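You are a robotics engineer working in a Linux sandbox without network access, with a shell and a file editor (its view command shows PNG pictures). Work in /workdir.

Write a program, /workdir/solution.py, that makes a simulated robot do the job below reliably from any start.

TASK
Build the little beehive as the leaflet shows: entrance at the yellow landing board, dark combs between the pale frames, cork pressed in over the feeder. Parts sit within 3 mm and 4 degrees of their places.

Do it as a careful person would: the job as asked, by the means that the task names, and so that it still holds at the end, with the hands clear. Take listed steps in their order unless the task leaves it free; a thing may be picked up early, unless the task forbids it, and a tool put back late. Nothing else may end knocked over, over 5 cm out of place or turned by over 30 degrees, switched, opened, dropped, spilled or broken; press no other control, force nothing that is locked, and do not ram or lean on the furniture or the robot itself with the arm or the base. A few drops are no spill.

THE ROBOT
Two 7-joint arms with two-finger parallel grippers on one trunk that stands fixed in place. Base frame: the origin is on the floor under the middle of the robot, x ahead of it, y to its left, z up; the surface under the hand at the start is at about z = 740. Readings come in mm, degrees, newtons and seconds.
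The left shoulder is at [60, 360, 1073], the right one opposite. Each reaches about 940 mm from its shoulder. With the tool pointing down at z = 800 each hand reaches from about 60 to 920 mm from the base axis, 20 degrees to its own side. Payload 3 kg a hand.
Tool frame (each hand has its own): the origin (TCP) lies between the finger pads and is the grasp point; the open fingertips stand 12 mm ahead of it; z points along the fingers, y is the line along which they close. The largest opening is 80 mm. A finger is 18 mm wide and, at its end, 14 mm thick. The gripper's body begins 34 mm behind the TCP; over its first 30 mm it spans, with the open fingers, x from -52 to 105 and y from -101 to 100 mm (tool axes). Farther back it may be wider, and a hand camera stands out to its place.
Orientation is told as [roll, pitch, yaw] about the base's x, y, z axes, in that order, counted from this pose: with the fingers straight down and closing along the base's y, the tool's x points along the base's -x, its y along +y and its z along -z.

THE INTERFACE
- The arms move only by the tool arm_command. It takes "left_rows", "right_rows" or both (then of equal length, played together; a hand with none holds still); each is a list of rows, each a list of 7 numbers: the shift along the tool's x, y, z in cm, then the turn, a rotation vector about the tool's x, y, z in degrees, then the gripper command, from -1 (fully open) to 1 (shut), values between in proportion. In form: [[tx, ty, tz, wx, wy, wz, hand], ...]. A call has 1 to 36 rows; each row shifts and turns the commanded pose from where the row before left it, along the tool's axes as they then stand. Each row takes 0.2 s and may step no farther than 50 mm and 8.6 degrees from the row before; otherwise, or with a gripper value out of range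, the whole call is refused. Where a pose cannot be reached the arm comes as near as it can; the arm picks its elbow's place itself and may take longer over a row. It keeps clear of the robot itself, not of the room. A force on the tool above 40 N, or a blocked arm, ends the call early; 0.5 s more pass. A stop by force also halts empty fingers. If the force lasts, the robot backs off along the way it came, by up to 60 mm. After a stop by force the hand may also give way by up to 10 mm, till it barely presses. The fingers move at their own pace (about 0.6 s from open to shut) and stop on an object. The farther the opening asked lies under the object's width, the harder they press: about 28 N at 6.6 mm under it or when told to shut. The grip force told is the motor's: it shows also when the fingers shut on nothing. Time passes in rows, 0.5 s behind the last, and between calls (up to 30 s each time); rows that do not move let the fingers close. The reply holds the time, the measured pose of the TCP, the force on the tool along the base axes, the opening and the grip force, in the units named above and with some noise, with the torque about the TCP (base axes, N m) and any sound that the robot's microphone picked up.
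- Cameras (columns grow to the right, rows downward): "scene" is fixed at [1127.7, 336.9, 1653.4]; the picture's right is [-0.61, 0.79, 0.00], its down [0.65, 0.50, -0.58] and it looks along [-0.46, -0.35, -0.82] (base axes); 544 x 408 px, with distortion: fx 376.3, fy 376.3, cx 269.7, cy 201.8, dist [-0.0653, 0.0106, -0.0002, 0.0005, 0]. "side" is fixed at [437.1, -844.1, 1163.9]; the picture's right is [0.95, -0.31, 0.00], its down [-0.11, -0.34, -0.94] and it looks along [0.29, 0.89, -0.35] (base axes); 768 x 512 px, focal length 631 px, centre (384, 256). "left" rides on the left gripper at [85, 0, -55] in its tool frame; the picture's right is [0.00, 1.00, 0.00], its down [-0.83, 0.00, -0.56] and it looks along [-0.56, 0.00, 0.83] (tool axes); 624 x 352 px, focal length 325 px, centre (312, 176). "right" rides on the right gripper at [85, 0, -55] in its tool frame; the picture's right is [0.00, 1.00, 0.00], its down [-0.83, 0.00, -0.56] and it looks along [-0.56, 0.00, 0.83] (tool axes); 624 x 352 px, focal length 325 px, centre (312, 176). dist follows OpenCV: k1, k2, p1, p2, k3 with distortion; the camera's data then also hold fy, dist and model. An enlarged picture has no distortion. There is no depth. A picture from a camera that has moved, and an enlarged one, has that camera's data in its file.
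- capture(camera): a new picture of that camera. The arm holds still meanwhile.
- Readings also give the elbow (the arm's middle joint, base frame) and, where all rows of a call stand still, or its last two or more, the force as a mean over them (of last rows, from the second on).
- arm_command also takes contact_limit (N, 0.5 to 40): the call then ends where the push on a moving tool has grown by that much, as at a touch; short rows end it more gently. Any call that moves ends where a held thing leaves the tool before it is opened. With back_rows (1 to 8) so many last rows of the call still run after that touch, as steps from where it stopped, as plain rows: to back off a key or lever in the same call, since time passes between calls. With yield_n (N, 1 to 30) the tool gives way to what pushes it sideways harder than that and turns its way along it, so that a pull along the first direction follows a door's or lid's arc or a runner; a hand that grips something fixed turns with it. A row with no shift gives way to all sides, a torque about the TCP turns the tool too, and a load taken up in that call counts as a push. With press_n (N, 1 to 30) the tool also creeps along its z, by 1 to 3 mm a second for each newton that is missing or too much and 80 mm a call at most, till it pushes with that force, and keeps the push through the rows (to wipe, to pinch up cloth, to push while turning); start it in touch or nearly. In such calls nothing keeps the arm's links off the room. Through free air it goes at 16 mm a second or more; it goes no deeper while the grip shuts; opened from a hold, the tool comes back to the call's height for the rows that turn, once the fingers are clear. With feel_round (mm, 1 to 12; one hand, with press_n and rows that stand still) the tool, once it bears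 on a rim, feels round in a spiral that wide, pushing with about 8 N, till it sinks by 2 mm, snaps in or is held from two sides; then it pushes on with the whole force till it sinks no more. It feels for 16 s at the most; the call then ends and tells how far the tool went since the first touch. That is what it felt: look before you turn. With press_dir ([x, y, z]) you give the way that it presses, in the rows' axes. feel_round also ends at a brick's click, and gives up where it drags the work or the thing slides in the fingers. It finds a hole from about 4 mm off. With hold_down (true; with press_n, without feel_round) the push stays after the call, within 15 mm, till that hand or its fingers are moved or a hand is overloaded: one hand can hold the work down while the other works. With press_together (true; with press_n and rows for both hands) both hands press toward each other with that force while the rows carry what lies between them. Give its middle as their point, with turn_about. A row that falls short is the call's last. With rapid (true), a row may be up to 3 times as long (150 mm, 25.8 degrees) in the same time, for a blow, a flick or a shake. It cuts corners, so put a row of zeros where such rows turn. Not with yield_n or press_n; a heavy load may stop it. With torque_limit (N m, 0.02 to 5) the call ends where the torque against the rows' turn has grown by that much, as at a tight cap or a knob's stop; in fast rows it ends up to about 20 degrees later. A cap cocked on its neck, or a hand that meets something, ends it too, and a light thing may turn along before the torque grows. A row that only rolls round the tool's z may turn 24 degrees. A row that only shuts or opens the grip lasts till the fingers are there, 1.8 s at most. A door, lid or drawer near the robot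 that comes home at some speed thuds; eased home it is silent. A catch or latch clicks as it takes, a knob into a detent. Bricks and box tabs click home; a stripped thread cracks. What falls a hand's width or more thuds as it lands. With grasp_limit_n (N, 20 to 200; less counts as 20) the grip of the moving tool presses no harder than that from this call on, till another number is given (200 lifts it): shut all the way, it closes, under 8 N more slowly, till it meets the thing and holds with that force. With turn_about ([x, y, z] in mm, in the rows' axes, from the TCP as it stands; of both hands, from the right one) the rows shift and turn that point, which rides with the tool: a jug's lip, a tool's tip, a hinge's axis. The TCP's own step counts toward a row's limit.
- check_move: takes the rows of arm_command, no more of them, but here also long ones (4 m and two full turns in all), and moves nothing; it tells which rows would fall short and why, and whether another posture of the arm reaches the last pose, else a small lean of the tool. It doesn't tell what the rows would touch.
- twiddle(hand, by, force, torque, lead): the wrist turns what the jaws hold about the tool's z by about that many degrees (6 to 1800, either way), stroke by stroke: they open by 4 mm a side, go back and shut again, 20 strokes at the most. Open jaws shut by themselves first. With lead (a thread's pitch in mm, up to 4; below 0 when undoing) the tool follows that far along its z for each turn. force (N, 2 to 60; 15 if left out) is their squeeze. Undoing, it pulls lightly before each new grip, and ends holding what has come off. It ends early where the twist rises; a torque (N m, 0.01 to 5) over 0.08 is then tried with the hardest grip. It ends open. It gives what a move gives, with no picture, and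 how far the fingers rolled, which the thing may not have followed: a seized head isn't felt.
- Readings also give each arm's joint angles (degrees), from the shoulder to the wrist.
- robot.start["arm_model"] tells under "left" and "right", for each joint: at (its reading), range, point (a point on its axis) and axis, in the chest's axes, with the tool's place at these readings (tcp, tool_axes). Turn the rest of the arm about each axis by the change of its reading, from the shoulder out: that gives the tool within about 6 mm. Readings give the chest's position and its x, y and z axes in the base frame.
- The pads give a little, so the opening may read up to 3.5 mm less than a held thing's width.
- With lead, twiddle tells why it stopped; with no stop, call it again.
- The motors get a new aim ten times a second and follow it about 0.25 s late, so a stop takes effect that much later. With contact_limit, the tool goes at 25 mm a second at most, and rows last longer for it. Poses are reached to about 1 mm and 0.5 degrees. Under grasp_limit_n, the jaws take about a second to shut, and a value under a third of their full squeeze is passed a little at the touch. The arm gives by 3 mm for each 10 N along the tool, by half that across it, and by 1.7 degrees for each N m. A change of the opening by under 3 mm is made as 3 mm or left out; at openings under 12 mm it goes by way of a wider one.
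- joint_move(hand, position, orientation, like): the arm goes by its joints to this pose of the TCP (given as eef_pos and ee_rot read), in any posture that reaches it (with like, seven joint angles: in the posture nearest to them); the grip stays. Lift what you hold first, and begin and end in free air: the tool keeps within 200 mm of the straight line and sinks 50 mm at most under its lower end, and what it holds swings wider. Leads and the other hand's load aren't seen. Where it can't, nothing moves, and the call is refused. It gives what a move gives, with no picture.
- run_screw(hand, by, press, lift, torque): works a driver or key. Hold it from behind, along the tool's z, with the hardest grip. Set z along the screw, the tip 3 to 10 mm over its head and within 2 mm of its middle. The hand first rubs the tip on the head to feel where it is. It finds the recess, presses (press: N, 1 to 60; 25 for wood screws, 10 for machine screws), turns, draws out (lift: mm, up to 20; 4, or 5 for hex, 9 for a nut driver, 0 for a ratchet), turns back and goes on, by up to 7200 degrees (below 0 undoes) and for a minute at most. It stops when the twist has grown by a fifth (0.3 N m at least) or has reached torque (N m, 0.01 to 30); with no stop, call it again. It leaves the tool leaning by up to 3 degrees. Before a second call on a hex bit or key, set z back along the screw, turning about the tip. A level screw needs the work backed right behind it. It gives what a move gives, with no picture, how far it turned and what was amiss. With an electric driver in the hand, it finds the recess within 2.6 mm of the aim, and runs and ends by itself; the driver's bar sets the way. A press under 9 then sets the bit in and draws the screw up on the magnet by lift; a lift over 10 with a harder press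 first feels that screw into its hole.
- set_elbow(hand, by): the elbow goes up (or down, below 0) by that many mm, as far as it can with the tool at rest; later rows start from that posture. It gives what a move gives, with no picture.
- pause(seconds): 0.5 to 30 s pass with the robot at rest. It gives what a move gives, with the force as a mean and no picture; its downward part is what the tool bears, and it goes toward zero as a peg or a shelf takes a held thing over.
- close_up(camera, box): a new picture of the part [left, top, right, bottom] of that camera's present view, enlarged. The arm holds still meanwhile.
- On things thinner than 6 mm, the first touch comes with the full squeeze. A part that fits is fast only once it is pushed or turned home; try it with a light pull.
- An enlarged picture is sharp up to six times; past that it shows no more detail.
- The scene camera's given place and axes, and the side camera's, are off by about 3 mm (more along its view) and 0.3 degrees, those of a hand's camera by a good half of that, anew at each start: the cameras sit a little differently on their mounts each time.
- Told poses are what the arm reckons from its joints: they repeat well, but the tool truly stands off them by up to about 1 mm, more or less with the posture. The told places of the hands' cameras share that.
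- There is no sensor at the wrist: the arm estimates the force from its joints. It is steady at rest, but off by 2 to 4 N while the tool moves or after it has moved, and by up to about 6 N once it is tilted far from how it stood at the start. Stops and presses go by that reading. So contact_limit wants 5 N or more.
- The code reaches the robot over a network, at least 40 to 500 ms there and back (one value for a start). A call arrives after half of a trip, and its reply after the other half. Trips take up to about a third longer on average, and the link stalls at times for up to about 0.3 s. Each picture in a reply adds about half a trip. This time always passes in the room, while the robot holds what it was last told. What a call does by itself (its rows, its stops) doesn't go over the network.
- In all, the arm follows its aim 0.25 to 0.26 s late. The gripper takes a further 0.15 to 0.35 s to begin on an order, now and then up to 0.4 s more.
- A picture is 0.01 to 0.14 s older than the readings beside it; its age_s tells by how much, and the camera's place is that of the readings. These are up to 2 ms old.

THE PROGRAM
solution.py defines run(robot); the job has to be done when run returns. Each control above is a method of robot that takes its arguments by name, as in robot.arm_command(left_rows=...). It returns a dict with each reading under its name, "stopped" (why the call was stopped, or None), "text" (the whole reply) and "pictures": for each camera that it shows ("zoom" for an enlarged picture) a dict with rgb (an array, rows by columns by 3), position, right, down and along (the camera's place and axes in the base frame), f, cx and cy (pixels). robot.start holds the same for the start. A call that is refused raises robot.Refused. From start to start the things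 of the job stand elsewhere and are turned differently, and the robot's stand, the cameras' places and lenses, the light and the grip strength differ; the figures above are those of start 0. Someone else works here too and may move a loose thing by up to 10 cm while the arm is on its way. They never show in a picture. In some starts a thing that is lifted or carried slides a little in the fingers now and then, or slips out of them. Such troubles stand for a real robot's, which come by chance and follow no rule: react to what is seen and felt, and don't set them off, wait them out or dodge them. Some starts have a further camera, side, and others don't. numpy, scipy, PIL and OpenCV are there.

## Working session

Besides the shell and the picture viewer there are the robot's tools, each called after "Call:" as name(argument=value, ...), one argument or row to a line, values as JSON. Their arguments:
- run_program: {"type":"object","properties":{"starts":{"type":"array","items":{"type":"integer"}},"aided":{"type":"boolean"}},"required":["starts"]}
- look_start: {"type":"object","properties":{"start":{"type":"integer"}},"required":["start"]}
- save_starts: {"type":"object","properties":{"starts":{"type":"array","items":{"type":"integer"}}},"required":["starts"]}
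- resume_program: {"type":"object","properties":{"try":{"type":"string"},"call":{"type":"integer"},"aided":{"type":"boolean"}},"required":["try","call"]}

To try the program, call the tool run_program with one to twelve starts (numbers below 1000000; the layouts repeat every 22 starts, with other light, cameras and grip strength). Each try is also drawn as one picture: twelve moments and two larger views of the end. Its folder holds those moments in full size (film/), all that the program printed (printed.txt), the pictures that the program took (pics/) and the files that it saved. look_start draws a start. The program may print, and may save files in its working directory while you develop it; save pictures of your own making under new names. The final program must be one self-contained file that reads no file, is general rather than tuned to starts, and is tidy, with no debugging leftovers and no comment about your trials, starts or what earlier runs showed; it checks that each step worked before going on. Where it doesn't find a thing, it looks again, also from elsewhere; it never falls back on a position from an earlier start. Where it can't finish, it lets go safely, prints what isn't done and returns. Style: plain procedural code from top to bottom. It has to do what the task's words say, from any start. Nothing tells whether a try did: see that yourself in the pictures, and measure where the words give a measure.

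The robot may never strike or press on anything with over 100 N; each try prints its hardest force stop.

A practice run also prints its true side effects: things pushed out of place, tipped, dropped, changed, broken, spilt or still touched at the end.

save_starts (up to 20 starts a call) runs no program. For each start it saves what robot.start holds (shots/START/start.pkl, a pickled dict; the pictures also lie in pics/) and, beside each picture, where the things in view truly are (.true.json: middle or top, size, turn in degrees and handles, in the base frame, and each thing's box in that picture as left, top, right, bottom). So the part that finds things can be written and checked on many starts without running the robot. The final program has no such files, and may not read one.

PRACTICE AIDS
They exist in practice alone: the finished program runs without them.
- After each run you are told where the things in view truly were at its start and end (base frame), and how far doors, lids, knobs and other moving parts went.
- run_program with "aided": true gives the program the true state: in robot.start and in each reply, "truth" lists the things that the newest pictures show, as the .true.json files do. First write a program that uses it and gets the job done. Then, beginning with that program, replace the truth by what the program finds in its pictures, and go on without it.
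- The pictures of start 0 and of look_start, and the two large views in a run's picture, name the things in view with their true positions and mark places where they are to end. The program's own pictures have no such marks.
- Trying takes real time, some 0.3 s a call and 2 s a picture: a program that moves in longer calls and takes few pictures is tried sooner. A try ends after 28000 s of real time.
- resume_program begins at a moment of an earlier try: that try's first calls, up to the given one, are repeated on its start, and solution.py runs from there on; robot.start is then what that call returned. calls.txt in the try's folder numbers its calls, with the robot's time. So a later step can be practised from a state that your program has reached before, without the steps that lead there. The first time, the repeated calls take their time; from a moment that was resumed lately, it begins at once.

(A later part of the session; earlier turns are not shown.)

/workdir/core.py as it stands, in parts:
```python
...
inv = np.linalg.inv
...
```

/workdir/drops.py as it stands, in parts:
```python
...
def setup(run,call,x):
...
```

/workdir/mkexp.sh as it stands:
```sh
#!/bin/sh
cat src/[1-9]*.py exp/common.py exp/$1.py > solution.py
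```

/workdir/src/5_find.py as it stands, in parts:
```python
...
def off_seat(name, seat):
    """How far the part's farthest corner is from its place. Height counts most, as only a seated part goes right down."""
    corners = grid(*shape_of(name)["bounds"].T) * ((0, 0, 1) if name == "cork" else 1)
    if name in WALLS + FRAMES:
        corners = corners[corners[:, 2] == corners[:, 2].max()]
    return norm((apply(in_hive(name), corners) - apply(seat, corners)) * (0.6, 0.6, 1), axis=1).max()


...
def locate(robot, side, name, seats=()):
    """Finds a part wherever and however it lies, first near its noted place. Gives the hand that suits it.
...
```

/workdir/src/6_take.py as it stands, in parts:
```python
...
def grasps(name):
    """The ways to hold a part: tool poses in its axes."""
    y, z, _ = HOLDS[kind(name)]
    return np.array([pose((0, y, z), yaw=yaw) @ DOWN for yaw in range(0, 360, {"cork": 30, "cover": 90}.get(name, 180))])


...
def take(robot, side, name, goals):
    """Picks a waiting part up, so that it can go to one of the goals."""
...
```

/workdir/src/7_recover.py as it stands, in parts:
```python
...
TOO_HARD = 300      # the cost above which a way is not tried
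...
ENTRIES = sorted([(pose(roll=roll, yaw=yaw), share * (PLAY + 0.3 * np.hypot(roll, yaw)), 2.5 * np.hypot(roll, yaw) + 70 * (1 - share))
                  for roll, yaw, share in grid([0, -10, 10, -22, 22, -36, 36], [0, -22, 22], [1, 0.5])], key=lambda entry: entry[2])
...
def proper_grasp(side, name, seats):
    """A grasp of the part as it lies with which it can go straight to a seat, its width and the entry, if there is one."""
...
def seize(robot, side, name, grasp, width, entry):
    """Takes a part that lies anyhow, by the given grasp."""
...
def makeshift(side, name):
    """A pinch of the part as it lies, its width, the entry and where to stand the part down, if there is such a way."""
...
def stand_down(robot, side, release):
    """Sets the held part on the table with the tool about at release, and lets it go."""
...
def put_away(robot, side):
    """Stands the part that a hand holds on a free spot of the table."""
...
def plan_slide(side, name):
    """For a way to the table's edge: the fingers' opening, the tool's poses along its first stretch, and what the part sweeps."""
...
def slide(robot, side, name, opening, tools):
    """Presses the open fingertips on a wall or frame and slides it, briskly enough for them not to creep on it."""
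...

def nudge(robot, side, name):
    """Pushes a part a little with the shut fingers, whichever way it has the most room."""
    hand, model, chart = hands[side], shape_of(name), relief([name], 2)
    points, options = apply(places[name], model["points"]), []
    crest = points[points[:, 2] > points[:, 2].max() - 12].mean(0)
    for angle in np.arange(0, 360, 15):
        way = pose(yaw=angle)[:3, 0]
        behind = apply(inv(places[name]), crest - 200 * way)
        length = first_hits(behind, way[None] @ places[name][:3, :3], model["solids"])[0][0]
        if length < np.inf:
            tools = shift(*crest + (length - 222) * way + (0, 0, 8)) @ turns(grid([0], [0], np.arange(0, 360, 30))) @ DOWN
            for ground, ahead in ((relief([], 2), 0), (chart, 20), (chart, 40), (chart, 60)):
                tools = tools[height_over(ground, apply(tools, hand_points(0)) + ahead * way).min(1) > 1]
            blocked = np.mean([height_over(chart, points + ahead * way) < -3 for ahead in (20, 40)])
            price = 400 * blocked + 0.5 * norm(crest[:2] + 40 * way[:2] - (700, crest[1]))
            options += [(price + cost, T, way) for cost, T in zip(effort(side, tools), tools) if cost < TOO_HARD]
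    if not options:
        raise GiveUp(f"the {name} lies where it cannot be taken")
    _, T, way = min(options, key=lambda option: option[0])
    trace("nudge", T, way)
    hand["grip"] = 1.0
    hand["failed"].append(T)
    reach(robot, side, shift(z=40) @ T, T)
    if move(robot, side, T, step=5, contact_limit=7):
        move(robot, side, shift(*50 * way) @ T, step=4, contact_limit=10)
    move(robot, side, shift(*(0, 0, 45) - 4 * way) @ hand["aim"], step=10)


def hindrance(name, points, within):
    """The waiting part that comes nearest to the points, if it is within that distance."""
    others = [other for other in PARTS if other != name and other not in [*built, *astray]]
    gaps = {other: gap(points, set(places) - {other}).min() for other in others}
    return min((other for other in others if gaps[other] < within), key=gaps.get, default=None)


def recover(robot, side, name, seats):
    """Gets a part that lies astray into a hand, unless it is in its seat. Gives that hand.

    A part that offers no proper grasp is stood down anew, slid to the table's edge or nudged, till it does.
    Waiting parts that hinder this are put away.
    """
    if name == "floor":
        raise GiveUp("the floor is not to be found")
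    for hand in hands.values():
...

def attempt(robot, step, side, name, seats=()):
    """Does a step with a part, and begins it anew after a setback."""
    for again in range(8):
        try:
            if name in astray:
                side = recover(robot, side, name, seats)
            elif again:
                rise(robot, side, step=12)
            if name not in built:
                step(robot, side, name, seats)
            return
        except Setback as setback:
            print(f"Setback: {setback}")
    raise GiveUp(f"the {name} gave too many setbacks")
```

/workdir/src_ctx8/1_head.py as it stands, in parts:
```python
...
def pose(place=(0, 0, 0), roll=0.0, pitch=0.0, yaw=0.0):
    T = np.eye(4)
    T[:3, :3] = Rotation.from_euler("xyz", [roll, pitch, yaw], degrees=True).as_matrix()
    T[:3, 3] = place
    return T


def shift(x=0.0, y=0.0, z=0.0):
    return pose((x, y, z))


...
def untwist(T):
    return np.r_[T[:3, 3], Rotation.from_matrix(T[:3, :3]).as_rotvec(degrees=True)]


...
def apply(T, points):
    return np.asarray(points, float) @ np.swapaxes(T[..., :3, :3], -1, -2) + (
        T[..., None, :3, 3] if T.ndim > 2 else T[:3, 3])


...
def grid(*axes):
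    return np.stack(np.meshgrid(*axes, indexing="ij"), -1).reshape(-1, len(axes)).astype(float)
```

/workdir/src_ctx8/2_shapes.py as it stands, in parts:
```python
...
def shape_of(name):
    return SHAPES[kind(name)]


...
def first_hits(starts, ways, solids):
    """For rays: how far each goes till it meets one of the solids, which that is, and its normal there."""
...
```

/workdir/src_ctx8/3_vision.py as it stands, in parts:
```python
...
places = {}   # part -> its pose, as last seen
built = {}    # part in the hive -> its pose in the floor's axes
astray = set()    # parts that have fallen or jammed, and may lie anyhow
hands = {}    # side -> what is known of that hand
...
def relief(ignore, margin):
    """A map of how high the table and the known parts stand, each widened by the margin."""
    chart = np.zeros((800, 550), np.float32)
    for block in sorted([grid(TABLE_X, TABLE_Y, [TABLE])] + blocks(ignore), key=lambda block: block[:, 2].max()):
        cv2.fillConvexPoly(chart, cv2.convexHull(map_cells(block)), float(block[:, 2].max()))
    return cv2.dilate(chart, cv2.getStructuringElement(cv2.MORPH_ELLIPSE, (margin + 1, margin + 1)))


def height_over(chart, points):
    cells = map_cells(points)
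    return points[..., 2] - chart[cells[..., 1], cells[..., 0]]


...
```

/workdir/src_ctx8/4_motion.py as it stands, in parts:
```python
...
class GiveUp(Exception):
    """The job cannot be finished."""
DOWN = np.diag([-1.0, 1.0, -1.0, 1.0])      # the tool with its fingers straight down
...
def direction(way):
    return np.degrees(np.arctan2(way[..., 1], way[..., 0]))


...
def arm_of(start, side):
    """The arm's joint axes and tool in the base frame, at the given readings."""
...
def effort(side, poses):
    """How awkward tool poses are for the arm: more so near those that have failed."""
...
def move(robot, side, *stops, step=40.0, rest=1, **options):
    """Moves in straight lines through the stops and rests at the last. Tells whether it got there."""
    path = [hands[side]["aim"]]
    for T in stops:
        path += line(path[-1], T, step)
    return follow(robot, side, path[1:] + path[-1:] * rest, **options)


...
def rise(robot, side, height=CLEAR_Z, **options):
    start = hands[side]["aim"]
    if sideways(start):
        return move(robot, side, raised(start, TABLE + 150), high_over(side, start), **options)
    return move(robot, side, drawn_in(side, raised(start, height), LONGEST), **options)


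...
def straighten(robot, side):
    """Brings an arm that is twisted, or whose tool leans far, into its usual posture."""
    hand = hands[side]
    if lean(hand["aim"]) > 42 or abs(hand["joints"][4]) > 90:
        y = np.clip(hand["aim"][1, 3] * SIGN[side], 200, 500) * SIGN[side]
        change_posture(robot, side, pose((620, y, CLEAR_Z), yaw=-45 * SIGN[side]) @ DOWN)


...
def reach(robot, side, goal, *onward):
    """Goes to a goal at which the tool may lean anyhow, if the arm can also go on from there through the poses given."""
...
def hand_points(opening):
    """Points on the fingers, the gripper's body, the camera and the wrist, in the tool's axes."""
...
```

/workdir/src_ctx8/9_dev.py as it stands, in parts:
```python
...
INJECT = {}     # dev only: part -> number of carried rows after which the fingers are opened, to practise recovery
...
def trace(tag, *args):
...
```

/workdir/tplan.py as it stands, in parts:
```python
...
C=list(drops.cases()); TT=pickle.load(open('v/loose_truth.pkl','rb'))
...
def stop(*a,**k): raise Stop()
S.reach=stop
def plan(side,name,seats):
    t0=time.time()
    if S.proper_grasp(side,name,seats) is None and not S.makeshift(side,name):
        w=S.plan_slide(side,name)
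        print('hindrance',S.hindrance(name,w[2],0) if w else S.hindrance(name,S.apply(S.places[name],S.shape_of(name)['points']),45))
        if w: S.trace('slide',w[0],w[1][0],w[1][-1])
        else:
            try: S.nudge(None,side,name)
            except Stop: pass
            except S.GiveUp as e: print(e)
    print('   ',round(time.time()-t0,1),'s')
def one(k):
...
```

```bash
cd /workdir && cat > /tmp/dbg.py <<'E'
import sys; sys.path.insert(0,'/workdir')
from tplan import *
k=18
side,name,seats,vs,t,target=drops.setup(*C[k]); S.places[name]=TT[k]
for s in S.hands: S.hands[s].update(arm=S.arm_of(start,s),failed=[])
ch=S.relief([name],2)
print(np.linalg.inv(S.places['floor'])@TT[k])
for e in S.ENTRIES[:8]:
    T=TT[k]@S.grasps(name)[0]@e[0]; pts=S.hand_points(16+e[1])
    h=S.height_over(ch,S.apply(T,pts)); print(S.untwist(e[0])[3:].round(),round(e[1]),h.min().round(1),pts[h<1][:4].round().tolist())
E
export OMP_NUM_THREADS=1 OPENBLAS_NUM_THREADS=1; python3 /tmp/dbg.py
```

```text
[[ 5.18862842e-02 -9.98651916e-01 -1.47117122e-03  1.30904494e+02]
 [ 9.98652947e-01  5.18857495e-02  3.99367100e-04  1.89526841e+01]
 [-3.22495898e-04 -1.48991115e-03  9.99998838e-01  8.90156347e+01]
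 [ 0.00000000e+00  0.00000000e+00  0.00000000e+00  1.00000000e+00]]
[0. 0. 0.] 16 -45.0 [[-9.0, 30.0, 12.0], [-9.0, 30.0, 1.0], [-9.0, 30.0, -10.0], [0.0, 30.0, 12.0]]
[-10.   0.   0.] 19 -39.4 [[-9.0, 32.0, 12.0], [-9.0, 32.0, 1.0], [0.0, 32.0, 12.0], [0.0, 32.0, 1.0]]
[10.  0.  0.] 19 -50.3 [[-9.0, 32.0, 12.0], [-9.0, 32.0, 1.0], [-9.0, 32.0, -10.0], [0.0, 32.0, 12.0]]
[0. 0. 0.] 8 -11.1 [[-11.0, 36.0, -22.0], [11.0, 36.0, -22.0], [-36.0, 30.0, -31.0], [-36.0, 45.0, -31.0]]
[  0.   0. -22.] 23 -45.0 [[-9.0, 33.0, 12.0], [-9.0, 33.0, 1.0], [-9.0, 33.0, -10.0], [0.0, 33.0, 12.0]]
[ 0.  0. 22.] 23 -45.0 [[0.0, 33.0, 12.0], [0.0, 33.0, 1.0], [0.0, 33.0, -10.0], [9.0, 33.0, 12.0]]
[-22.   0.   0.] 23 -31.7 [[-9.0, 33.0, 12.0], [-9.0, 33.0, 1.0], [0.0, 33.0, 12.0], [0.0, 33.0, 1.0]]
[22.  0.  0.] 23 -46.4 [[-9.0, 33.0, 1.0], [-9.0, 33.0, -10.0], [0.0, 33.0, 1.0], [0.0, 33.0, -10.0]]
```

```bash
cd /workdir && python3 - <<'E'
p='src/7_recover.py'; s=open(p).read()
a=s.index('def nudge('); b=s.index('def hindrance')
s=s[:a]+'''def plan_nudge(side, name):
    """The tool's pose behind a part and the way to push it, toward where it has the most room."""
    model, charts = shape_of(name), [relief([], 2)] + [relief([name], 2)] * 3
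    points, options = apply(places[name], model["points"]), []
    crest = points[points[:, 2] > points[:, 2].max() - 12].mean(0)
    stances = np.array([pose(pitch=pitch, yaw=yaw) @ DOWN for pitch, yaw in grid([0, -25, 25], np.arange(0, 360, 30))])
    for angle in direction(places[name][:3, 0]) + np.arange(0, 360, 22.5):
        way = pose(yaw=angle)[:3, 0]
        behind = apply(inv(places[name]), crest - 200 * way)
        length = first_hits(behind, way[None] @ places[name][:3, :3], model["solids"])[0][0]
        if length < np.inf:
            tools = shift(*crest + (length - 222) * way - (0, 0, 4)) @ stances @ shift(z=-12)
            for chart, ahead in zip(charts, (0, 20, 40, 55)):
                tools = tools[height_over(chart, apply(tools, hand_points(0)) + ahead * way).min(1) > 1]
            blocked = np.mean([height_over(charts[1], points + ahead * way) < -3 for ahead in (20, 40)])
            price = 400 * blocked + 0.5 * abs(crest[0] + 40 * way[0] - 700)
            options += [(price + cost, T, way) for cost, T in zip(effort(side, tools), tools) if price + cost < TOO_HARD]
    return min(options, key=lambda option: option[0])[1:] if options else None


def nudge(robot, side, T, way):
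    """Pushes with the shut fingers from T."""
    trace("nudge", T, way)
    hands[side]["grip"] = 1.0
    hands[side]["failed"].append(T)
    reach(robot, side, shift(z=40) @ T, T)
    if move(robot, side, T, step=5, contact_limit=7):
        move(robot, side, shift(*50 * way) @ T, step=4, contact_limit=10)
    move(robot, side, shift(*(0, 0, 45) - 4 * way) @ hands[side]["aim"], step=10)


'''+s[b:]
a=s.index('def recover(robot'); b=s.index('def attempt(')
s=s[:a]+'''def shift_about(robot, side, name, tries):
    """Does something toward a proper grasp of a part that offers none."""
    if way := makeshift(side, name):
        seize(robot, side, name, *way[:3])
        return stand_down(robot, side, way[3])
    way = plan_slide(side, name)
    other = hindrance(name, way[2], 0) if way else hindrance(name, apply(places[name], shape_of(name)["points"]), 45)
    trace("hindrance", other)
    if not way and (tries < 2 or not other) and (push := plan_nudge(side, name)):
        nudge(robot, side, *push)
    elif other:
        take(robot, side, other, [places[other]])
        put_away(robot, side)
    elif way:
        slide(robot, side, name, *way[:2])
    else:
        raise GiveUp(f"the {name} lies where it cannot be taken")


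def recover(robot, side, name, seats):
    """Gets a part that lies astray into a hand, unless it is in its seat. Gives that hand."""
    if name == "floor":
        raise GiveUp("the floor is not to be found")
    for hand in hands.values():
        hand["failed"] = []
    for tries in range(20):
        try:
            put_away(robot, side)
            rise(robot, side, step=20)
            side = locate(robot, side, name, seats)
            seat = min(seats, key=lambda seat: off_seat(name, seat), default=None)
            if seats and off_seat(name, seat) < 2.5:
                if name != "cork":      # which is still to be pressed
                    built[name] = seat
                break
            if way := proper_grasp(side, name, seats):
                seize(robot, side, name, *way)
                straighten(robot, side)
                break
            shift_about(robot, side, name, tries)
        except Setback as setback:
            print(f"Setback: {setback}")
    else:
        raise GiveUp(f"the {name} could not be got back")
    astray.discard(name)
    return side


'''+s[b:]
open(p,'w').write(s)
s=open('tplan.py').read()
a=s.index('    if S.proper_grasp'); b=s.index("    print('   ',round")
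s=s[:a]+'''    if S.proper_grasp(side,name,seats) is None:
        try: S.shift_about(None,side,name,0)
        except Stop: pass
        except S.GiveUp as e: print(e)
'''+s[b:]
s=s.replace('S.reach=stop','S.reach=S.take=stop')
open('tplan.py','w').write(s)
E
sh build.sh && export OMP_NUM_THREADS=1 OPENBLAS_NUM_THREADS=1 && python3 tplan.py 11 15 17 18 5 8 | sed -E 's/\| proper[^|]*//; s/\| ways ([0-9.]*)[^|]*/ways \1 /'; sh mkexp.sh drops; python3 -c "import solution"
```

```text
== 11 feeder right [ 709. -332. 785.] 63 | makeshift 300 ways 1268.92 | hindrance pale frame 1 3.5 s
== 15 pale frame 1 right [ 637. -339. 793.] 27 | makeshift 300 | hindrance feeder 2.3 s
== 17 entrance wall left [735. 192. 761.] 82 | makeshift 300 ways 315.39 | hindrance cork 2.7 s
== 18 pale frame 1 right [ 661. -154. 785.] 0 | makeshift 300 | hindrance roof | nudge [ 580.5 -140.4 830.9 -180. 25. -90. ] [ 0.98 -0.22 -0. ] 2.7 s
== 5 comb 2 left [650. 63. 768.] 89 | makeshift 300 ways 522.25 | hindrance None | slide 30 [ 655.8 48.8 789.9 -180. -20. 67.5] [625.3 37.6 789.9 180. -20. 58.6] 3.2 s
== 8 comb 1 right [655. -70. 768.] 90 | makeshift 300 ways 930.55 | hindrance None the comb 1 lies where it cannot be taken 3.1 s
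```

Call:
run_program(
  starts=[1019,1020,1021,1022],
  aided=true,
)

```text
start 1019: the program ran to its end; ended at 2159 s after 751 calls; force stops 0; side effects: none; picture: runs/033_start1019/film.png
truly, at the start (base frame, mm): hive floor middle [878.0, 16.0, 802.0], turned -96.0 degrees; long wall middle [781.0, 331.0, 802.0], turned 126.0 degrees; long wall middle [823.0, 362.0, 802.0], turned 126.0 degrees; entrance wall middle [700.0, 272.0, 802.0], turned -54.0 degrees; vent wall middle [742.0, 303.0, 802.0], turned -54.0 degrees; foundation frame middle [608.0, -413.0, 794.0], turned -3.0 degrees; comb frame middle [615.0, -263.0, 794.0], turned -3.0 degrees; comb frame middle [618.0, -213.0, 794.0], turned -3.0 degrees; foundation frame middle [610.0, -363.0, 794.0], turned -3.0 degrees; frame feeder middle [613.0, -313.0, 794.0], turned -3.0 degrees; inner cover middle [696.0, 5.0, 757.0], turned -90.0 degrees; hive roof middle [841.0, -308.0, 780.0], turned -106.0 degrees; cork middle [612.0, 175.0, 752.0], turned -101.0 degrees; slotted stand middle [613.0, -313.0, 754.0], turned -3.0 degrees; slotted stand middle [763.0, 318.0, 754.0], turned -54.0 degrees
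truly, at the end (base frame, mm): hive floor middle [686.0, 25.0, 802.0], turned -97.0 degrees; long wall middle [622.0, 13.0, 812.0], turned -97.0 degrees; long wall middle [746.0, -2.0, 812.0], turned 83.0 degrees; entrance wall middle [695.0, 101.0, 812.0], turned 173.0 degrees; vent wall middle [673.0, -90.0, 812.0], turned -7.0 degrees; foundation frame middle [691.0, 70.0, 812.0], turned -7.0 degrees; comb frame middle [684.0, 6.0, 812.0], turned -7.0 degrees; comb frame middle [688.0, 37.0, 812.0], turned 173.0 degrees; foundation frame middle [681.0, -26.0, 812.0], turned -7.0 degrees; frame feeder middle [676.0, -58.0, 812.0], turned -7.0 degrees; inner cover middle [685.0, 6.0, 876.0], turned -97.0 degrees; hive roof middle [685.0, 6.0, 893.0], turned 83.0 degrees; cork middle [678.0, -58.0, 873.0], turned -75.0 degrees; slotted stand middle [584.0, -308.0, 754.0], turned 8.0 degrees
2   -0.2   -0.1] err [ 1.1 -0.2  1.5 -0.2 -0.2  0.1] F [-2.1  1.1  0.7] w 27.7 
The hive is built.

start 1020: the program ran to its end; ended at 513 s after 201 calls; force stops 0; side effects: none; picture: runs/033_start1020/film.png
truly, at the start (base frame, mm): hive floor middle [852.0, -2.0, 802.0], turned -107.0 degrees; long wall middle [810.0, 332.0, 802.0], turned 119.0 degrees; long wall middle [856.0, 358.0, 802.0], turned 119.0 degrees; entrance wall middle [723.0, 283.0, 802.0], turned -61.0 degrees; vent wall middle [768.0, 309.0, 802.0], turned -61.0 degrees; foundation frame middle [621.0, -425.0, 794.0], turned -2.0 degrees; comb frame middle [626.0, -275.0, 794.0], turned -2.0 degrees; comb frame middle [627.0, -225.0, 794.0], turned -2.0 degrees; foundation frame middle [623.0, -375.0, 794.0], turned -2.0 degrees; frame feeder middle [624.0, -325.0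, 794.0], turned -2.0 degrees; inner cover middle [637.0, 26.0, 757.0], turned -91.0 degrees; hive roof middle [844.0, -294.0, 780.0], turned -88.0 degrees; cork middle [591.0, 227.0, 752.0], turned -106.0 degrees; slotted stand middle [624.0, -325.0, 754.0], turned -2.0 degrees; slotted stand middle [791.0, 321.0, 754.0], turned -61.0 degrees
truly, at the end (base frame, mm): hive floor middle [668.0, 32.0, 802.0], turned -100.0 degrees; long wall middle [603.0, 25.0, 812.0], turned -100.0 degrees; long wall middle [727.0, 2.0, 812.0], turned 80.0 degrees; entrance wall middle [682.0, 107.0, 812.0], turned -10.0 degrees; vent wall middle [630.0, -208.0, 791.0], turned -2.0 degrees; foundation frame middle [621.0, -425.0, 794.0], turned -2.0 degrees; comb frame middle [691.0, -559.0, 785.0], turned 90.0 degrees; comb frame middle [627.0, -230.0, 795.0], turned -2.0 degrees; foundation frame middle [623.0, -375.0, 794.0], turned -2.0 degrees; frame feeder middle [624.0, -325.0, 794.0], turned -2.0 degrees; inner cover middle [701.0, 579.0, 757.0], turned -90.0 degrees; hive roof middle [844.0, -294.0, 780.0], turned -88.0 degrees; cork middle [591.0, 227.0, 752.0], turned -106.0 degrees
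79.4 
Not fitted: vent wall, feeder, comb 1, comb 2, pale frame 1, pale frame 2, cover, cork, roof

start 1021: the program ran to its end; ended at 871 s after 303 calls; force stops 0; side effects: hive roof is still touched; picture: runs/033_start1021/film.png
truly, at the start (base frame, mm): hive floor middle [857.0, -12.0, 802.0], turned -88.0 degrees; long wall middle [768.0, 295.0, 802.0], turned 90.0 degrees; long wall middle [820.0, 294.0, 802.0], turned 90.0 degrees; entrance wall middle [668.0, 296.0, 802.0], turned -90.0 degrees; vent wall middle [720.0, 295.0, 802.0], turned -90.0 degrees; foundation frame middle [622.0, -418.0, 794.0], turned -4.0 degrees; comb frame middle [631.0, -268.0, 794.0], turned -4.0 degrees; comb frame middle [635.0, -218.0, 794.0], turned -4.0 degrees; foundation frame middle [625.0, -368.0, 794.0], turned -4.0 degrees; frame feeder middle [628.0, -318.0, 794.0], turned -4.0 degrees; inner cover middle [645.0, -41.0, 757.0], turned -85.0 degrees; hive roof middle [821.0, -302.0, 780.0], turned -92.0 degrees; cork middle [603.0, 128.0, 752.0], turned -111.0 degrees; slotted stand middle [628.0, -318.0, 754.0], turned -4.0 degrees; slotted stand middle [746.0, 295.0, 754.0], turned -90.0 degrees
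truly, at the end (base frame, mm): hive floor middle [682.0, -1.0, 802.0], turned -100.0 degrees; long wall middle [617.0, -8.0, 812.0], turned -100.0 degrees; long wall middle [741.0, -30.0, 812.0], turned 80.0 degrees; entrance wall middle [696.0, 75.0, 812.0], turned -10.0 degrees; vent wall middle [659.0, -136.0, 761.0], turned -100.0 degrees; foundation frame middle [622.0, -418.0, 794.0], turned -4.0 degrees; comb frame middle [631.0, -268.0, 794.0], turned -4.0 degrees; comb frame middle [691.0, -560.0, 785.0], turned 90.0 degrees; foundation frame middle [625.0, -368.0, 794.0], turned -4.0 degrees; frame feeder middle [628.0, -318.0, 794.0], turned -4.0 degrees; inner cover middle [759.0, 560.0, 757.0], turned -90.0 degrees; hive roof middle [821.0, -302.0, 942.0], turned -92.0 degrees; cork middle [603.0, 128.0, 752.0], turned -111.0 degrees; slotted stand middle [628.0, -318.0, 754.0], turned -4.0 degrees; leaflet middle [1055.0, -62.0, 873.0], turned -90.0 degrees
 down
Not fitted: vent wall, feeder, comb 1, comb 2, pale frame 1, pale frame 2, cover, cork, roof

start 1022: the program ran to its end; ended at 647 s after 267 calls; force stops 0; side effects: none; picture: runs/033_start1022/film.png
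truly, at the start (base frame, mm): hive floor middle [848.0, 17.0, 802.0], turned -99.0 degrees; long wall middle [803.0, 276.0, 802.0], turned 92.0 degrees; long wall middle [855.0, 278.0, 802.0], turned 92.0 degrees; entrance wall middle [703.0, 272.0, 802.0], turned -88.0 degrees; vent wall middle [755.0, 274.0, 802.0], turned -88.0 degrees; foundation frame middle [630.0, -407.0, 794.0], turned 3.0 degrees; comb frame middle [622.0, -257.0, 794.0], turned 3.0 degrees; comb frame middle [620.0, -207.0, 794.0], turned 3.0 degrees; foundation frame middle [627.0, -357.0, 794.0], turned 3.0 degrees; frame feeder middle [625.0, -307.0, 794.0], turned 3.0 degrees; inner cover middle [631.0, -29.0, 757.0], turned -90.0 degrees; hive roof middle [840.0, -326.0, 780.0], turned -95.0 degrees; cork middle [610.0, 164.0, 752.0], turned -70.0 degrees; slotted stand middle [625.0, -307.0, 754.0], turned 3.0 degrees; slotted stand middle [781.0, 275.0, 754.0], turned -88.0 degrees
truly, at the end (base frame, mm): hive floor middle [670.0, -14.0, 802.0], turned -100.0 degrees; long wall middle [605.0, -21.0, 812.0], turned -100.0 degrees; long wall middle [728.0, -43.0, 812.0], turned 80.0 degrees; entrance wall middle [683.0, 62.0, 812.0], turned -10.0 degrees; vent wall middle [650.0, -128.0, 812.0], turned -10.0 degrees; foundation frame middle [630.0, -407.0, 794.0], turned 3.0 degrees; comb frame middle [667.0, -33.0, 812.0], turned -10.0 degrees; comb frame middle [672.0, 0.0, 812.0], turned -10.0 degrees; foundation frame middle [627.0, -357.0, 794.0], turned 3.0 degrees; frame feeder middle [655.0, -95.0, 812.0], turned -10.0 degrees; inner cover middle [761.0, 541.0, 757.0], turned -90.0 degrees; hive roof middle [840.0, -326.0, 780.0], turned -95.0 degrees; cork middle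 [610.0, 164.0, 752.0], turned -70.0 degrees
-0.1] F [-0.1  0.8  2.3] w 79.8 
Not fitted: comb 2, pale frame 1, pale frame 2, cover, cork, roof
```

```bash
cd /workdir
cat > rec.sh <<'E'
#!/bin/sh
grep -E "PLAN|INJECT|Setback|RECOVER|Stopped|Traceback|Error|locate|proper|makeshift|ways|slide|nudge|hindrance|neighbour|refused|not back| seat " runs/$1/printed.txt | sed -E 's/(ways [0-9.]*) .*/\1/; s/ +/ /g; s/\. / /g' | awk -v f=${2:-0} '{n=substr($1,2)+0; if (n>=f) on=1; if (on) print}' | grep -v " seat " | cut -c1-${3:-170}
E
for s in 1020 1021 1022; do echo == $s; sh rec.sh 033_start$s; done
```

```text
== 1020
PLAN {'vent wall': 23, 'pale frame 2': 24, 'cork': 17}
#150 INJECT vent wall
Setback: the vent wall slipped out of the fingers
#152 RECOVER vent wall
#162 neighbour comb 2 [ 626.8 -236.7 839.6 -6.8 0.2 178.2] 0.83 True
#162 locate vent wall [ 630.6 -191.5 741.4 -161 -0.4 -1.7] 0.69 
#168 locate vent wall [ 629.6 -191.1 740.1 -161.5 0.2 -1.8] 0.78 
#168 proper inf [ 0 0 -18 180 0 180.] [0 0 0 0 0 0.] 16.00 0.00
#168 makeshift 300
#168 hindrance comb 1
#194 neighbour feeder [ 623.9 -325.6 839.2 -0 -0 178.3] 0.67 False
#194 locate vent wall [ 629 -191.1 741.3 -161.3 0.2 -1.6] 0.72 
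#200 locate vent wall [ 629.6 -191 741.5 161 -0.2 178.3] 0.79 
#200 proper inf [ 0 0 -18 180 0 180.] [0 0 0 0 0 0.] 16.00 0.00
#200 makeshift 300
#200 hindrance None
Stopped: the vent wall lies where it cannot be taken
== 1021
PLAN {'vent wall': 23, 'feeder': 19, 'roof': 18}
#147 INJECT vent wall
Setback: the vent wall slipped out of the fingers
#149 RECOVER vent wall
#159 neighbour comb 2 [ 634.6 -218.1 839 0.2 0 176.6] 0.86 False
#159 locate vent wall [ 622.8 -137.1 869.7 -90 -0.1 113.3] 0.91 
#159 proper 216.37 [ 0 0 -12 180 0 -0.] [ 0 0 0 36 0 0.] 26.80 90.00
Setback: the fingers missed the vent wall
#178 neighbour comb 2 [ 634.7 -218.2 839 0.3 -0 176.5] 0.84 False
#178 locate vent wall [ 624.6 -136.1 869.5 -90.1 -0.1 113.2] 0.92 
#178 proper 218.54 [ 0 0 -12 180 0 180.] [ 0 0 0 -36 0 0.] 26.80 90.00
Setback: the fingers missed the vent wall
#197 neighbour comb 2 [ 634.7 -218.1 839 0.2 -0 176.6] 0.88 False
#197 locate vent wall [ 625.2 -133.9 869.5 -90.1 -0 112.6] 0.92 
#197 proper inf [ 0 0 -18 180 0 180.] [0 0 0 0 0 0.] 16.00 0.00
#197 makeshift 195.35 [-45 0 -13 180 -30 180.] [ 0 0 0 -36 0 0.] 26.80 90.00 [ 675 -525 832 180 -30 180.]
Setback: the fingers missed the vent wall
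#216 neighbour comb 2 [ 634.8 -218.1 839.1 0.1 -0 176.5] 0.88 False
#216 locate vent wall [ 626.4 -132.6 869.8 -90.1 -0.1 111.7] 0.94 
#216 proper inf [ 0 0 -18 180 0 180.] [0 0 0 0 0 0.] 16.00 0.00
#216 makeshift 241.69 [ 0 0 -13 180 -15 0.] [ 0 0 0 22 0 22.] 25.33 77.78 [ 690 -525 832 180 -15 180.]
Setback: the fingers missed the vent wall
#235 neighbour comb 2 [ 634.8 -218.3 839 0 -0 176.5] 0.90 False
#235 locate vent wall [ 625.6 -130.6 869.4 -90.1 -0.1 110.9] 0.91 
#235 proper inf [ 0 0 -18 180 0 180.] [0 0 0 0 0 0.] 16.00 0.00
#235 makeshift 231.94 [-45 0 -13 180 22.5 0 ] [ 0 0 0 36 0 0.] 26.80 90.00 [ 690 -585 832 -180 22.5 -90 ]
Setback: the fingers missed the vent wall
#254 neighbour comb 2 [ 634.8 -218.2 839 0.2 -0 176.5] 0.89 False
#254 locate vent wall [ 627.2 -130.5 869.7 -89.9 -0.1 111.1] 0.91 
#254 proper inf [ 0 0 -18 180 0 180.] [0 0 0 0 0 0.] 16.00 0.00
#254 makeshift 300
#254 ways 228.51
#254 hindrance None
#254 slide 80 [ 676.2 -111.6 886.2 180 0 180 ] [ 616.8 -114.6 886.2 180 0 168.9]
#269 neighbour comb 2 [ 634.6 -218 839 0 -0 176.6] 0.86 False
#269 locate vent wall [ 605.9 -126.5 761.8 -89.6 -16.9 80.4] 0.91 
#269 proper inf [ 0 0 -18 180 0 180.] [0 0 0 0 0 0.] 16.00 0.00
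#269 makeshift 300
#269 ways 669.46
#269 hindrance comb 2
#295 neighbour comb 1 [ 631.8 -268.2 839 0.4 0 176.6] 0.91 False
#295 locate vent wall [ 606 -126.8 762.1 -89.6 -16.9 80.5] 0.90 
#295 proper inf [ 0 0 -18 180 0 180.] [0 0 0 0 0 0.] 16.00 0.00
#295 makeshift 300
#295 ways 668.60
#295 hindrance roof
Stopped: there is no room to put the roof down
The right arm is not back: there is no room to put the roof down
== 1022
PLAN {'entrance wall': 11, 'comb 2': 23, 'roof': 12}
#118 INJECT entrance wall
Setback: the entrance wall slipped out of the fingers
#120 RECOVER entrance wall
#130 neighbour vent wall [754.4 273.2 854.8 0.6 0 -87.8] 0.78 False
#130 neighbour cork [609.5 163.2 740 0 -0 46.3] 0.81 False
#130 locate entrance wall [702.7 271.7 854.9 -0.1 -0 92.2] 0.92 
#130 proper 1.18 [ 0 0 -18 180 0 -0.] [0 0 0 0 0 0.] 16.00 0.00
#250 INJECT comb 2
Setback: the comb 2 slipped out of the fingers
#252 RECOVER comb 2
#260 locate comb 2 [672.1 -1.3 857.3 -12.7 -1.5 170.5] 0.66 
#266 locate comb 2 [671.4 -3.4 857.9 -35.5 -0 169.7] 0.64 
#266 proper inf [ 0 0 3 180 0 180.] [0 0 0 0 0 0.] 16.00 0.00
#266 makeshift 300
#266 hindrance None
Stopped: the comb 2 lies where it cannot be taken
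```

```bash
cd /workdir && cat tile.py; ls runs/033_start1020/pics | tail -8; ls runs/033_start1021/pics | awk -F_ '$1>150' | grep png | tr '\n' ' ' | cut -c1-600; ls runs/033_start1022/pics | grep png | tail -7; sh rec.sh 033_start1019 | cut -c1-140
```

```text
import sys,cv2,numpy as np,glob
# tile.py RUN out cols scale id...
run,out,cols,scale=sys.argv[1],sys.argv[2],int(sys.argv[3]),float(sys.argv[4])
ims=[]
for i in sys.argv[5:]:
    f=sorted(glob.glob(f'runs/{run}/pics/{int(i):03d}_*.png'))[0]
    im=cv2.imread(f); im=cv2.resize(im,(int(624*scale),int(352*scale)),interpolation=cv2.INTER_CUBIC)
    cv2.putText(im,f.split('/')[-1][:-4],(5,16),0,0.5,(0,0,255),1); ims.append(im)
while len(ims)%cols: ims.append(np.zeros_like(ims[0]))
cv2.imwrite(f'v/{out}.png',np.vstack([np.hstack(ims[k:k+cols]) for k in range(0,len(ims),cols)]))
228_right.json
228_right.png
231_zoom.json
231_zoom.png
233_zoom.json
233_zoom.png
235_zoom.json
235_zoom.png
152_left.png 153_zoom.png 156_left.png 157_zoom.png 162_left.png 163_zoom.png 169_left.png 170_zoom.png 172_left.png 174_left.png 188_right.png 190_right.png 192_right.png 209_right.png 211_right.png 213_right.png 230_right.png 232_right.png 234_right.png 251_right.png 253_right.png 255_right.png 271_right.png 274_right.png 276_right.png 292_right.png 294_right.png 296_right.png 309_right.png 311_right.png 313_right.png 315_right.png 317_right.png 336_right.png 338_right.png 340_right.png 343_right.png 345_right.png 
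289_zoom.png
296_right.png
298_right.png
300_right.png
303_zoom.png
305_zoom.png
307_zoom.png
PLAN {'entrance wall': 17, 'comb 2': 15, 'roof': 10}
#124 INJECT entrance wall
Setback: the entrance wall slipped out of the fingers
#126 RECOVER entrance wall
#136 neighbour cork [611.3 175 740 -0 -0 169.5] 0.86 False
#136 locate entrance wall [653.3 128.7 840.6 -34.1 14.3 137.1] 0.79 
#136 proper inf [ 0 0 -18 180 0 180.] [0 0 0 0 0 0.] 16.00 0.00
#136 makeshift 53.48 [ 45.5 0 -9 180 -7.5 180 ] [0 0 0 0 0 0.] 16.00 0.00 [675.5 420 836 180 -7.5 180 ]
#164 locate entrance wall [ 630.1 419.2 845.3 0.1 0.3 -179.8] 0.86 
#164 proper 1.24 [ 0 0 -18 180 0 -0.] [0 0 0 0 0 0.] 16.00 0.00
#285 INJECT comb 2
Setback: the comb 2 slipped out of the fingers
#287 RECOVER comb 2
#295 locate comb 2 [ 620.4 -208.7 779.6 -67.9 -0.3 177 ] 0.87 
#301 locate comb 2 [ 620.7 -208.5 780.3 -67.5 -0.1 177.1] 0.88 
#301 proper inf [ 0 0 3 180 0 180.] [0 0 0 0 0 0.] 16.00 0.00
#301 makeshift 226.42 [ 49.9 0 -11 180 -82.5 180 ] [ 0 0 0 -22 0 -22.] 25.33 77.78 [ 665 -568.2 818 -180 -82.5 60 ]
Setback: the fingers missed the comb 2
#320 locate comb 2 [ 619.2 -209.5 780.5 -68.1 0.9 173.4] 0.93 
#320 proper inf [ 0 0 3 180 0 180.] [0 0 0 0 0 0.] 16.00 0.00
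#320 makeshift 232.61 [ 49.7 0 -9.9 -180 75 0 ] [ 0 0 0 22 0 -22.] 25.33 77.78 [ 665.1 -673.1 819.1 -180 75 -120 ]
Setback: the fingers missed the comb 2
#339 locate comb 2 [ 620 -209.3 780.4 -68.1 1 173.2] 0.92 
#339 proper inf [ 0 0 3 180 0 180.] [0 0 0 0 0 0.] 16.00 0.00
#339 makeshift 282.61 [ 47.7 0 -6.3 180 -45 180 ] [ 0 0 0 -36 0 0.] 26.80 90.00 [ 683.8 -518.7 822.7 -180 -45 -120 ]
Setback: the fingers missed the comb 2
#358 locate comb 2 [ 617 -210.2 780.3 -68.4 1.4 171.7] 0.89 
#358 proper inf [ 0 0 3 180 0 180.] [0 0 0 0 0 0.] 16.00 0.00
#358 makeshift 218.13 [ 46 0 -5.1 180 30 0 ] [ 0 0 0 36 0 0.] 26.80 90.00 [ 690 -606 823.9 -180 30 -90 ]
Setback: the fingers missed the comb 2
#375 locate comb 2 [ 614.9 -210.1 780.1 -68.8 2.3 168.7] 0.91 
#375 proper inf [ 0 0 3 180 0 180.] [0 0 0 0 0 0.] 16.00 0.00
#375 makeshift 300
#375 ways 159.10
#375 hindrance None
#375 slide 80 [ 621.6 -177.6 789.5 180 0 -90 ] [ 565.4 -150 789.5 -180 0 -117.8]
#390 locate comb 2 [ 544.8 -177.3 770.7 -79 7.9 143.1] 0.91 
#390 proper 159.37 [ 30 0 3 180 0 -0.] [ 0 0 0 0 0 22.] 22.60 55.00
Setback: the fingers missed the comb 2
#409 locate comb 2 [ 546.5 -177.2 771.1 -79 7.9 142.6] 0.90 
#409 proper 204.62 [ 30 0 3 180 0 180.] [ 0 0 0 -22 0 0.] 22.60 55.00
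Setback: the right arm would fall short
#421 locate comb 2 [ 546.8 -177.3 770.7 -79 8 142.5] 0.92 
#421 proper 264.59 [ 30 0 3 180 0 -0.] [ 0 0 0 36 0 0.] 26.80 90.00
Setback: the fingers missed the comb 2
#440 locate comb 2 [ 552.9 -170.4 760.9 -89.6 15 148.2] 0.85 
#440 proper inf [ 0 0 3 180 0 180.] [0 0 0 0 0 0.] 16.00 0.00
#440 makeshift 220.22 [ 48.9 0 -8 180 -60 180 ] [ 0 0 0 -22 0 0.] 22.60 55.00 [ 684.5 -587.6 821 -180 -60 -120 ]
Setback: the fingers missed the comb 2
#459 locate comb 2 [ 553.3 -170.7 760.2 -89.8 14.9 148.8] 0.85 
#459 proper inf [ 0 0 3 180 0 180.] [0 0 0 0 0 0.] 16.00 0.00
#459 makeshift 207.48 [ 48.9 0 -8 180 60 0 ] [ 0 0 0 22 0 0.] 22.60 55.00 [ 695.5 -637.4 821 180 60 -120 ]
Setback: the fingers missed the comb 2
#478 locate comb 2 [ 556.3 -171.3 756.1 -85.4 2.1 151.1] 0.89 
#478 proper inf [ 0 0 3 180 0 180.] [0 0 0 0 0 0.] 16.00 0.00
#478 makeshift 253.95 [ 45.9 0 -13 0 -75 0 ] [ 0 0 0 -22 0 -22.] 25.33 77.78 [ 688.6 -490 846.4 180 -15 180 ]
Setback: the fingers missed the comb 2
#497 locate comb 2 [ 553.6 -170.2 755.9 -85.6 2.1 150.3] 0.90 
#497 proper inf [ 0 0 3 180 0 180.] [0 0 0 0 0 0.] 16.00 0.00
#497 makeshift 250.41 [ 42 0 -12 -0 82.5 180 ] [ 0 0 0 36 0 0.] 26.80 90.00 [ 690 -597.5 842.5 -180 7.5 -90 ]
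Setback: the fingers missed the comb 2
#516 locate comb 2 [ 554.8 -170 756.2 -85.5 2.1 149.8] 0.90 
#516 proper inf [ 0 0 3 180 0 180.] [0 0 0 0 0 0.] 16.00 0.00
#516 makeshift 300
#516 ways 177.54
#516 hindrance None
#516 slide 80 [ 574.4 -134 777.5 -180 20 -135 ] [545.7 -73.7 777.5 180 20 165.4]
#533 locate comb 2 [ 500.2 -103.2 747.6 -89.9 -0.2 111 ] 0.88 
#533 proper 129.41 [ 30 0 3 180 0 -0.] [0 0 0 0 0 0.] 16.00 0.00
#535 refused
Setback: the right arm did not get into its posture
#546 locate comb 2 [ 500.3 -103.2 747.7 -90 -0.3 111 ] 0.90 
#546 proper 196.11 [ 0 0 3 180 0 180.] [ 0 0 0 10 0 -22.] 23.25 60.42
#558 refused
#698 INJECT roof
Setback: the roof slipped out of the fingers
#700 RECOVER roof
#708 locate roof [ 846 -300.1 738.9 -0.1 -0.1 75.9] 0.95 
#708 proper 12.82 [ 0 0 78 180 0 180.] [0 0 0 0 0 0.] 16.00 0.00
Setback: the roof slipped out of the fingers
#725 locate roof [ 837 -284 739.3 0 -0 69.4] 0.93 
#725 proper 73.37 [ 0 0 78 180 0 -0.] [0 0 0 0 0 0.] 16.00 0.00
```

```bash
cd /workdir && for r in 1019 1021; do echo == $r; grep -B4 "fingers missed" runs/033_start$r/printed.txt | grep -v "^--" | grep -v Setback | sed -E 's/ +/ /g; s/\. / /g' | awk '{n++; if (n%4==1||n%4==2) print}' | sed -E 's/ t[0-9.]+ / /' | cut -c1-170; done
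```

```text
== 1019
 #308 r n12 [ 570.9 -196.1 776.3 -64.2 44.3 96.6] err [0.2 0.7 0.3 0.1 0.3 0 ] F [-1 1.1 -2.1] w 40.9 
 #309 r n1 [ 572 -194.3 779.9 -66 43.3 95.9] err [ 1.5 -3.2 -0.2 1.4 0.3 1.1] F [-2.4 3.6 6 ] w 27.4 
 #327 r n12 [ 570.9 -194.7 775.9 61.4 -43.2 -78.2] err [ 0.3 0 -0 0.2 0.1 0 ] F [-1.5 1.7 -0.5] w 40.9 
 #328 r n1 [ 571.5 -193.3 779.3 63.1 -42.4 -79.2] err [-1.1 3.4 -0.8 -0.8 -0.2 1.1] F [-0.4 3.7 5.3] w 27.4 
 #346 r n12 [ 573.5 -198.2 777.2 -38.9 15.8 130.3] err [ 0.1 0.3 0.3 0.1 -0.2 0 ] F [-0.6 0.4 0.9] w 41.9 
 #347 r n1 [ 573.1 -196.7 780.4 -40.4 16 130.4] err [-0.4 -2.4 -2 1.6 -0.1 -0.2] F [-1.6 2.7 5.4] w 28.4 
 #365 r n12 [ 572.7 -198.4 776.9 35.9 -12.1 -36.5] err [ 0.4 0.3 1.3 -0.2 -0.1 -0.2] F [0 0.2 1.1] w 42.6 
 #366 r n1 [ 573.8 -197.1 781.4 37.1 -12.1 -36.5] err [-0.6 4.2 -1.2 -1.4 -0.1 -0.2] F [1.6 2.1 8.4] w 27.1 
 #397 r n12 [ 519.1 -162.4 767 78.5 13.7 -41.1] err [-0.7 -0.2 -0.7 0.3 0 -0 ] F [-0.2 2.6 0.1] w 38.3 
 #398 r n1 [ 520.7 -161.4 770.6 79.4 12.5 -40.8] err [-0.3 3.7 0.4 -0.6 0.1 -1.3] F [1.4 3.7 6 ] w 21.8 
 #428 r n12 [ 520.7 -162.1 766.9 43.1 -8.1 -37.4] err [-0 -1.2 -0.5 -0.1 0 -0.1] F [-0.6 1.3 0.5] w 42.6 
 #429 r n1 [ 520.7 -162.2 767.2 43.1 -8.1 -37.5] err [-0.1 -1 -0.8 -0.1 -0.1 -0 ] F [-1.1 2.3 0.3] w 0.0 
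 #447 r n12 [ 517 -139 747.3 -81 7.9 87.2] err [ 0.5 1.2 0.4 0.1 0.1 -0.1] F [-0.5 2.7 -0.5] w 38.0 
 #448 r n1 [ 517.6 -138.3 750.8 -82.1 8.1 87.2] err [ 0.3 -2.4 0.4 1.2 0.2 -0.3] F [-0.5 2.8 4.3] w 22.1 
 #466 r n12 [ 517 -139.2 747 81.1 -7.5 -92.1] err [ 0.1 -0.9 0.1 -0.2 -0.1 0.1] F [-1 2.2 -1.2] w 38.0 
 #467 r n1 [ 517.2 -138.1 750 82.1 -7.7 -92 ] err [ 0.8 2.2 -0.2 -1.3 0 -0.2] F [-1.2 2.4 5.5] w 22.4 
 #485 r n12 [ 522.6 -137.6 752.6 -71.5 26.1 44.7] err [-0.6 0.8 0.3 -0 -0 -0.2] F [-2.2 1.2 -2.3] w 40.6 
 #486 r n1 [ 524.5 -136.5 757.7 -73.1 24.8 44.2] err [-0.3 -4.6 -0.9 1.4 0 1.1] F [-2.3 0.6 10.8] w 27.7 
 #504 r n12 [ 523.1 -138.8 753.5 56.8 -4.2 -127.3] err [-0.4 0.5 0.1 -0.1 0 -0.2] F [-1.7 0.7 -0.8] w 41.9 
 #505 r n1 [ 523.5 -138.4 756.8 58.5 -3.9 -127.5] err [-0.1 3.3 -1.7 -1.8 0 0.2] F [-3.4 1.5 7.4] w 29.7 
== 1021
 #166 r n12 [ 634 -131.9 870.2 54 0.2 -66.5] err [ 0.8 0.8 -0.1 0 0.2 -0.1] F [0.3 1.6 2.8] w 35.7 
 #167 r n1 [ 633.8 -132.1 874.5 55.8 0 -66.5] err [ 0.7 4.1 -2.9 -1.8 0.1 -0.2] F [-2.9 -0.8 10.9] w 19.8 
 #185 r n12 [ 634.9 -131.4 869.2 -54 -0.2 113.2] err [-0.8 0.6 -0.5 -0.1 -0 0.1] F [-0.9 2.2 2.2] w 35.7 
 #186 r n1 [ 634.7 -130.7 874 -55.9 0.2 113.4] err [-1.5 -3.4 -3.2 1.8 0 -0.4] F [-2.1 1.4 10.2] w 19.8 
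 #204 r n12 [ 654.1 -170.4 869.4 -53.8 -0.2 82.6] err [ 0.1 0.3 -0.3 -0.2 -0 0.1] F [-1.6 1.8 2.3] w 35.7 
 #205 r n1 [ 655.8 -171.3 876.1 -56.1 -1 82 ] err [ 0.8 -6.1 -2.8 2.1 -0 1.1] F [-0.9 -1.3 11.9] w 18.6 
 #223 r n12 [ 638.6 -127.1 869.9 68 22.1 -53.4] err [ 0.6 0.3 0.9 0 -0.1 0.1] F [ 0.7 -0.4 1.5] w 34.5 
 #224 r n1 [ 640.4 -126.4 876 70.1 20.7 -52.5] err [ 2.4 6.4 0.5 -1.7 0.2 -1.5] F [ 0.9 1.7 12.8] w 19.5 
 #242 r n12 [ 654 -167.8 869.6 54.2 0.1 -91.6] err [ 0.3 0.4 0.3 -0.2 0 -0 ] F [1.6 1.5 1.8] w 35.4 
 #243 r n1 [ 655.3 -168.2 876.2 56.3 0.7 -91.9] err [-0 6.5 -2.5 -2.3 0.1 0.6] F [-0.4 -0.7 9.7] w 18.9 
```

```bash
cd /workdir && ls runs/033_start1020/pics | grep png | tail -8 | tr '\n' ' '; python3 tile.py 033_start1020 a 3 0.8 224 226 228; python3 tile.py 033_start1021 b 3 0.8 190 313 315; python3 tile.py 033_start1022 c 3 0.8 298 303 307; python3 -c "
import cv2,numpy as np
cv2.imwrite('v/a.png',np.vstack([cv2.imread(f'v/{k}.png') for k in 'abc']))"
```

```text
203_right.png 205_right.png 224_right.png 226_right.png 228_right.png 231_zoom.png 233_zoom.png 235_zoom.png 
```

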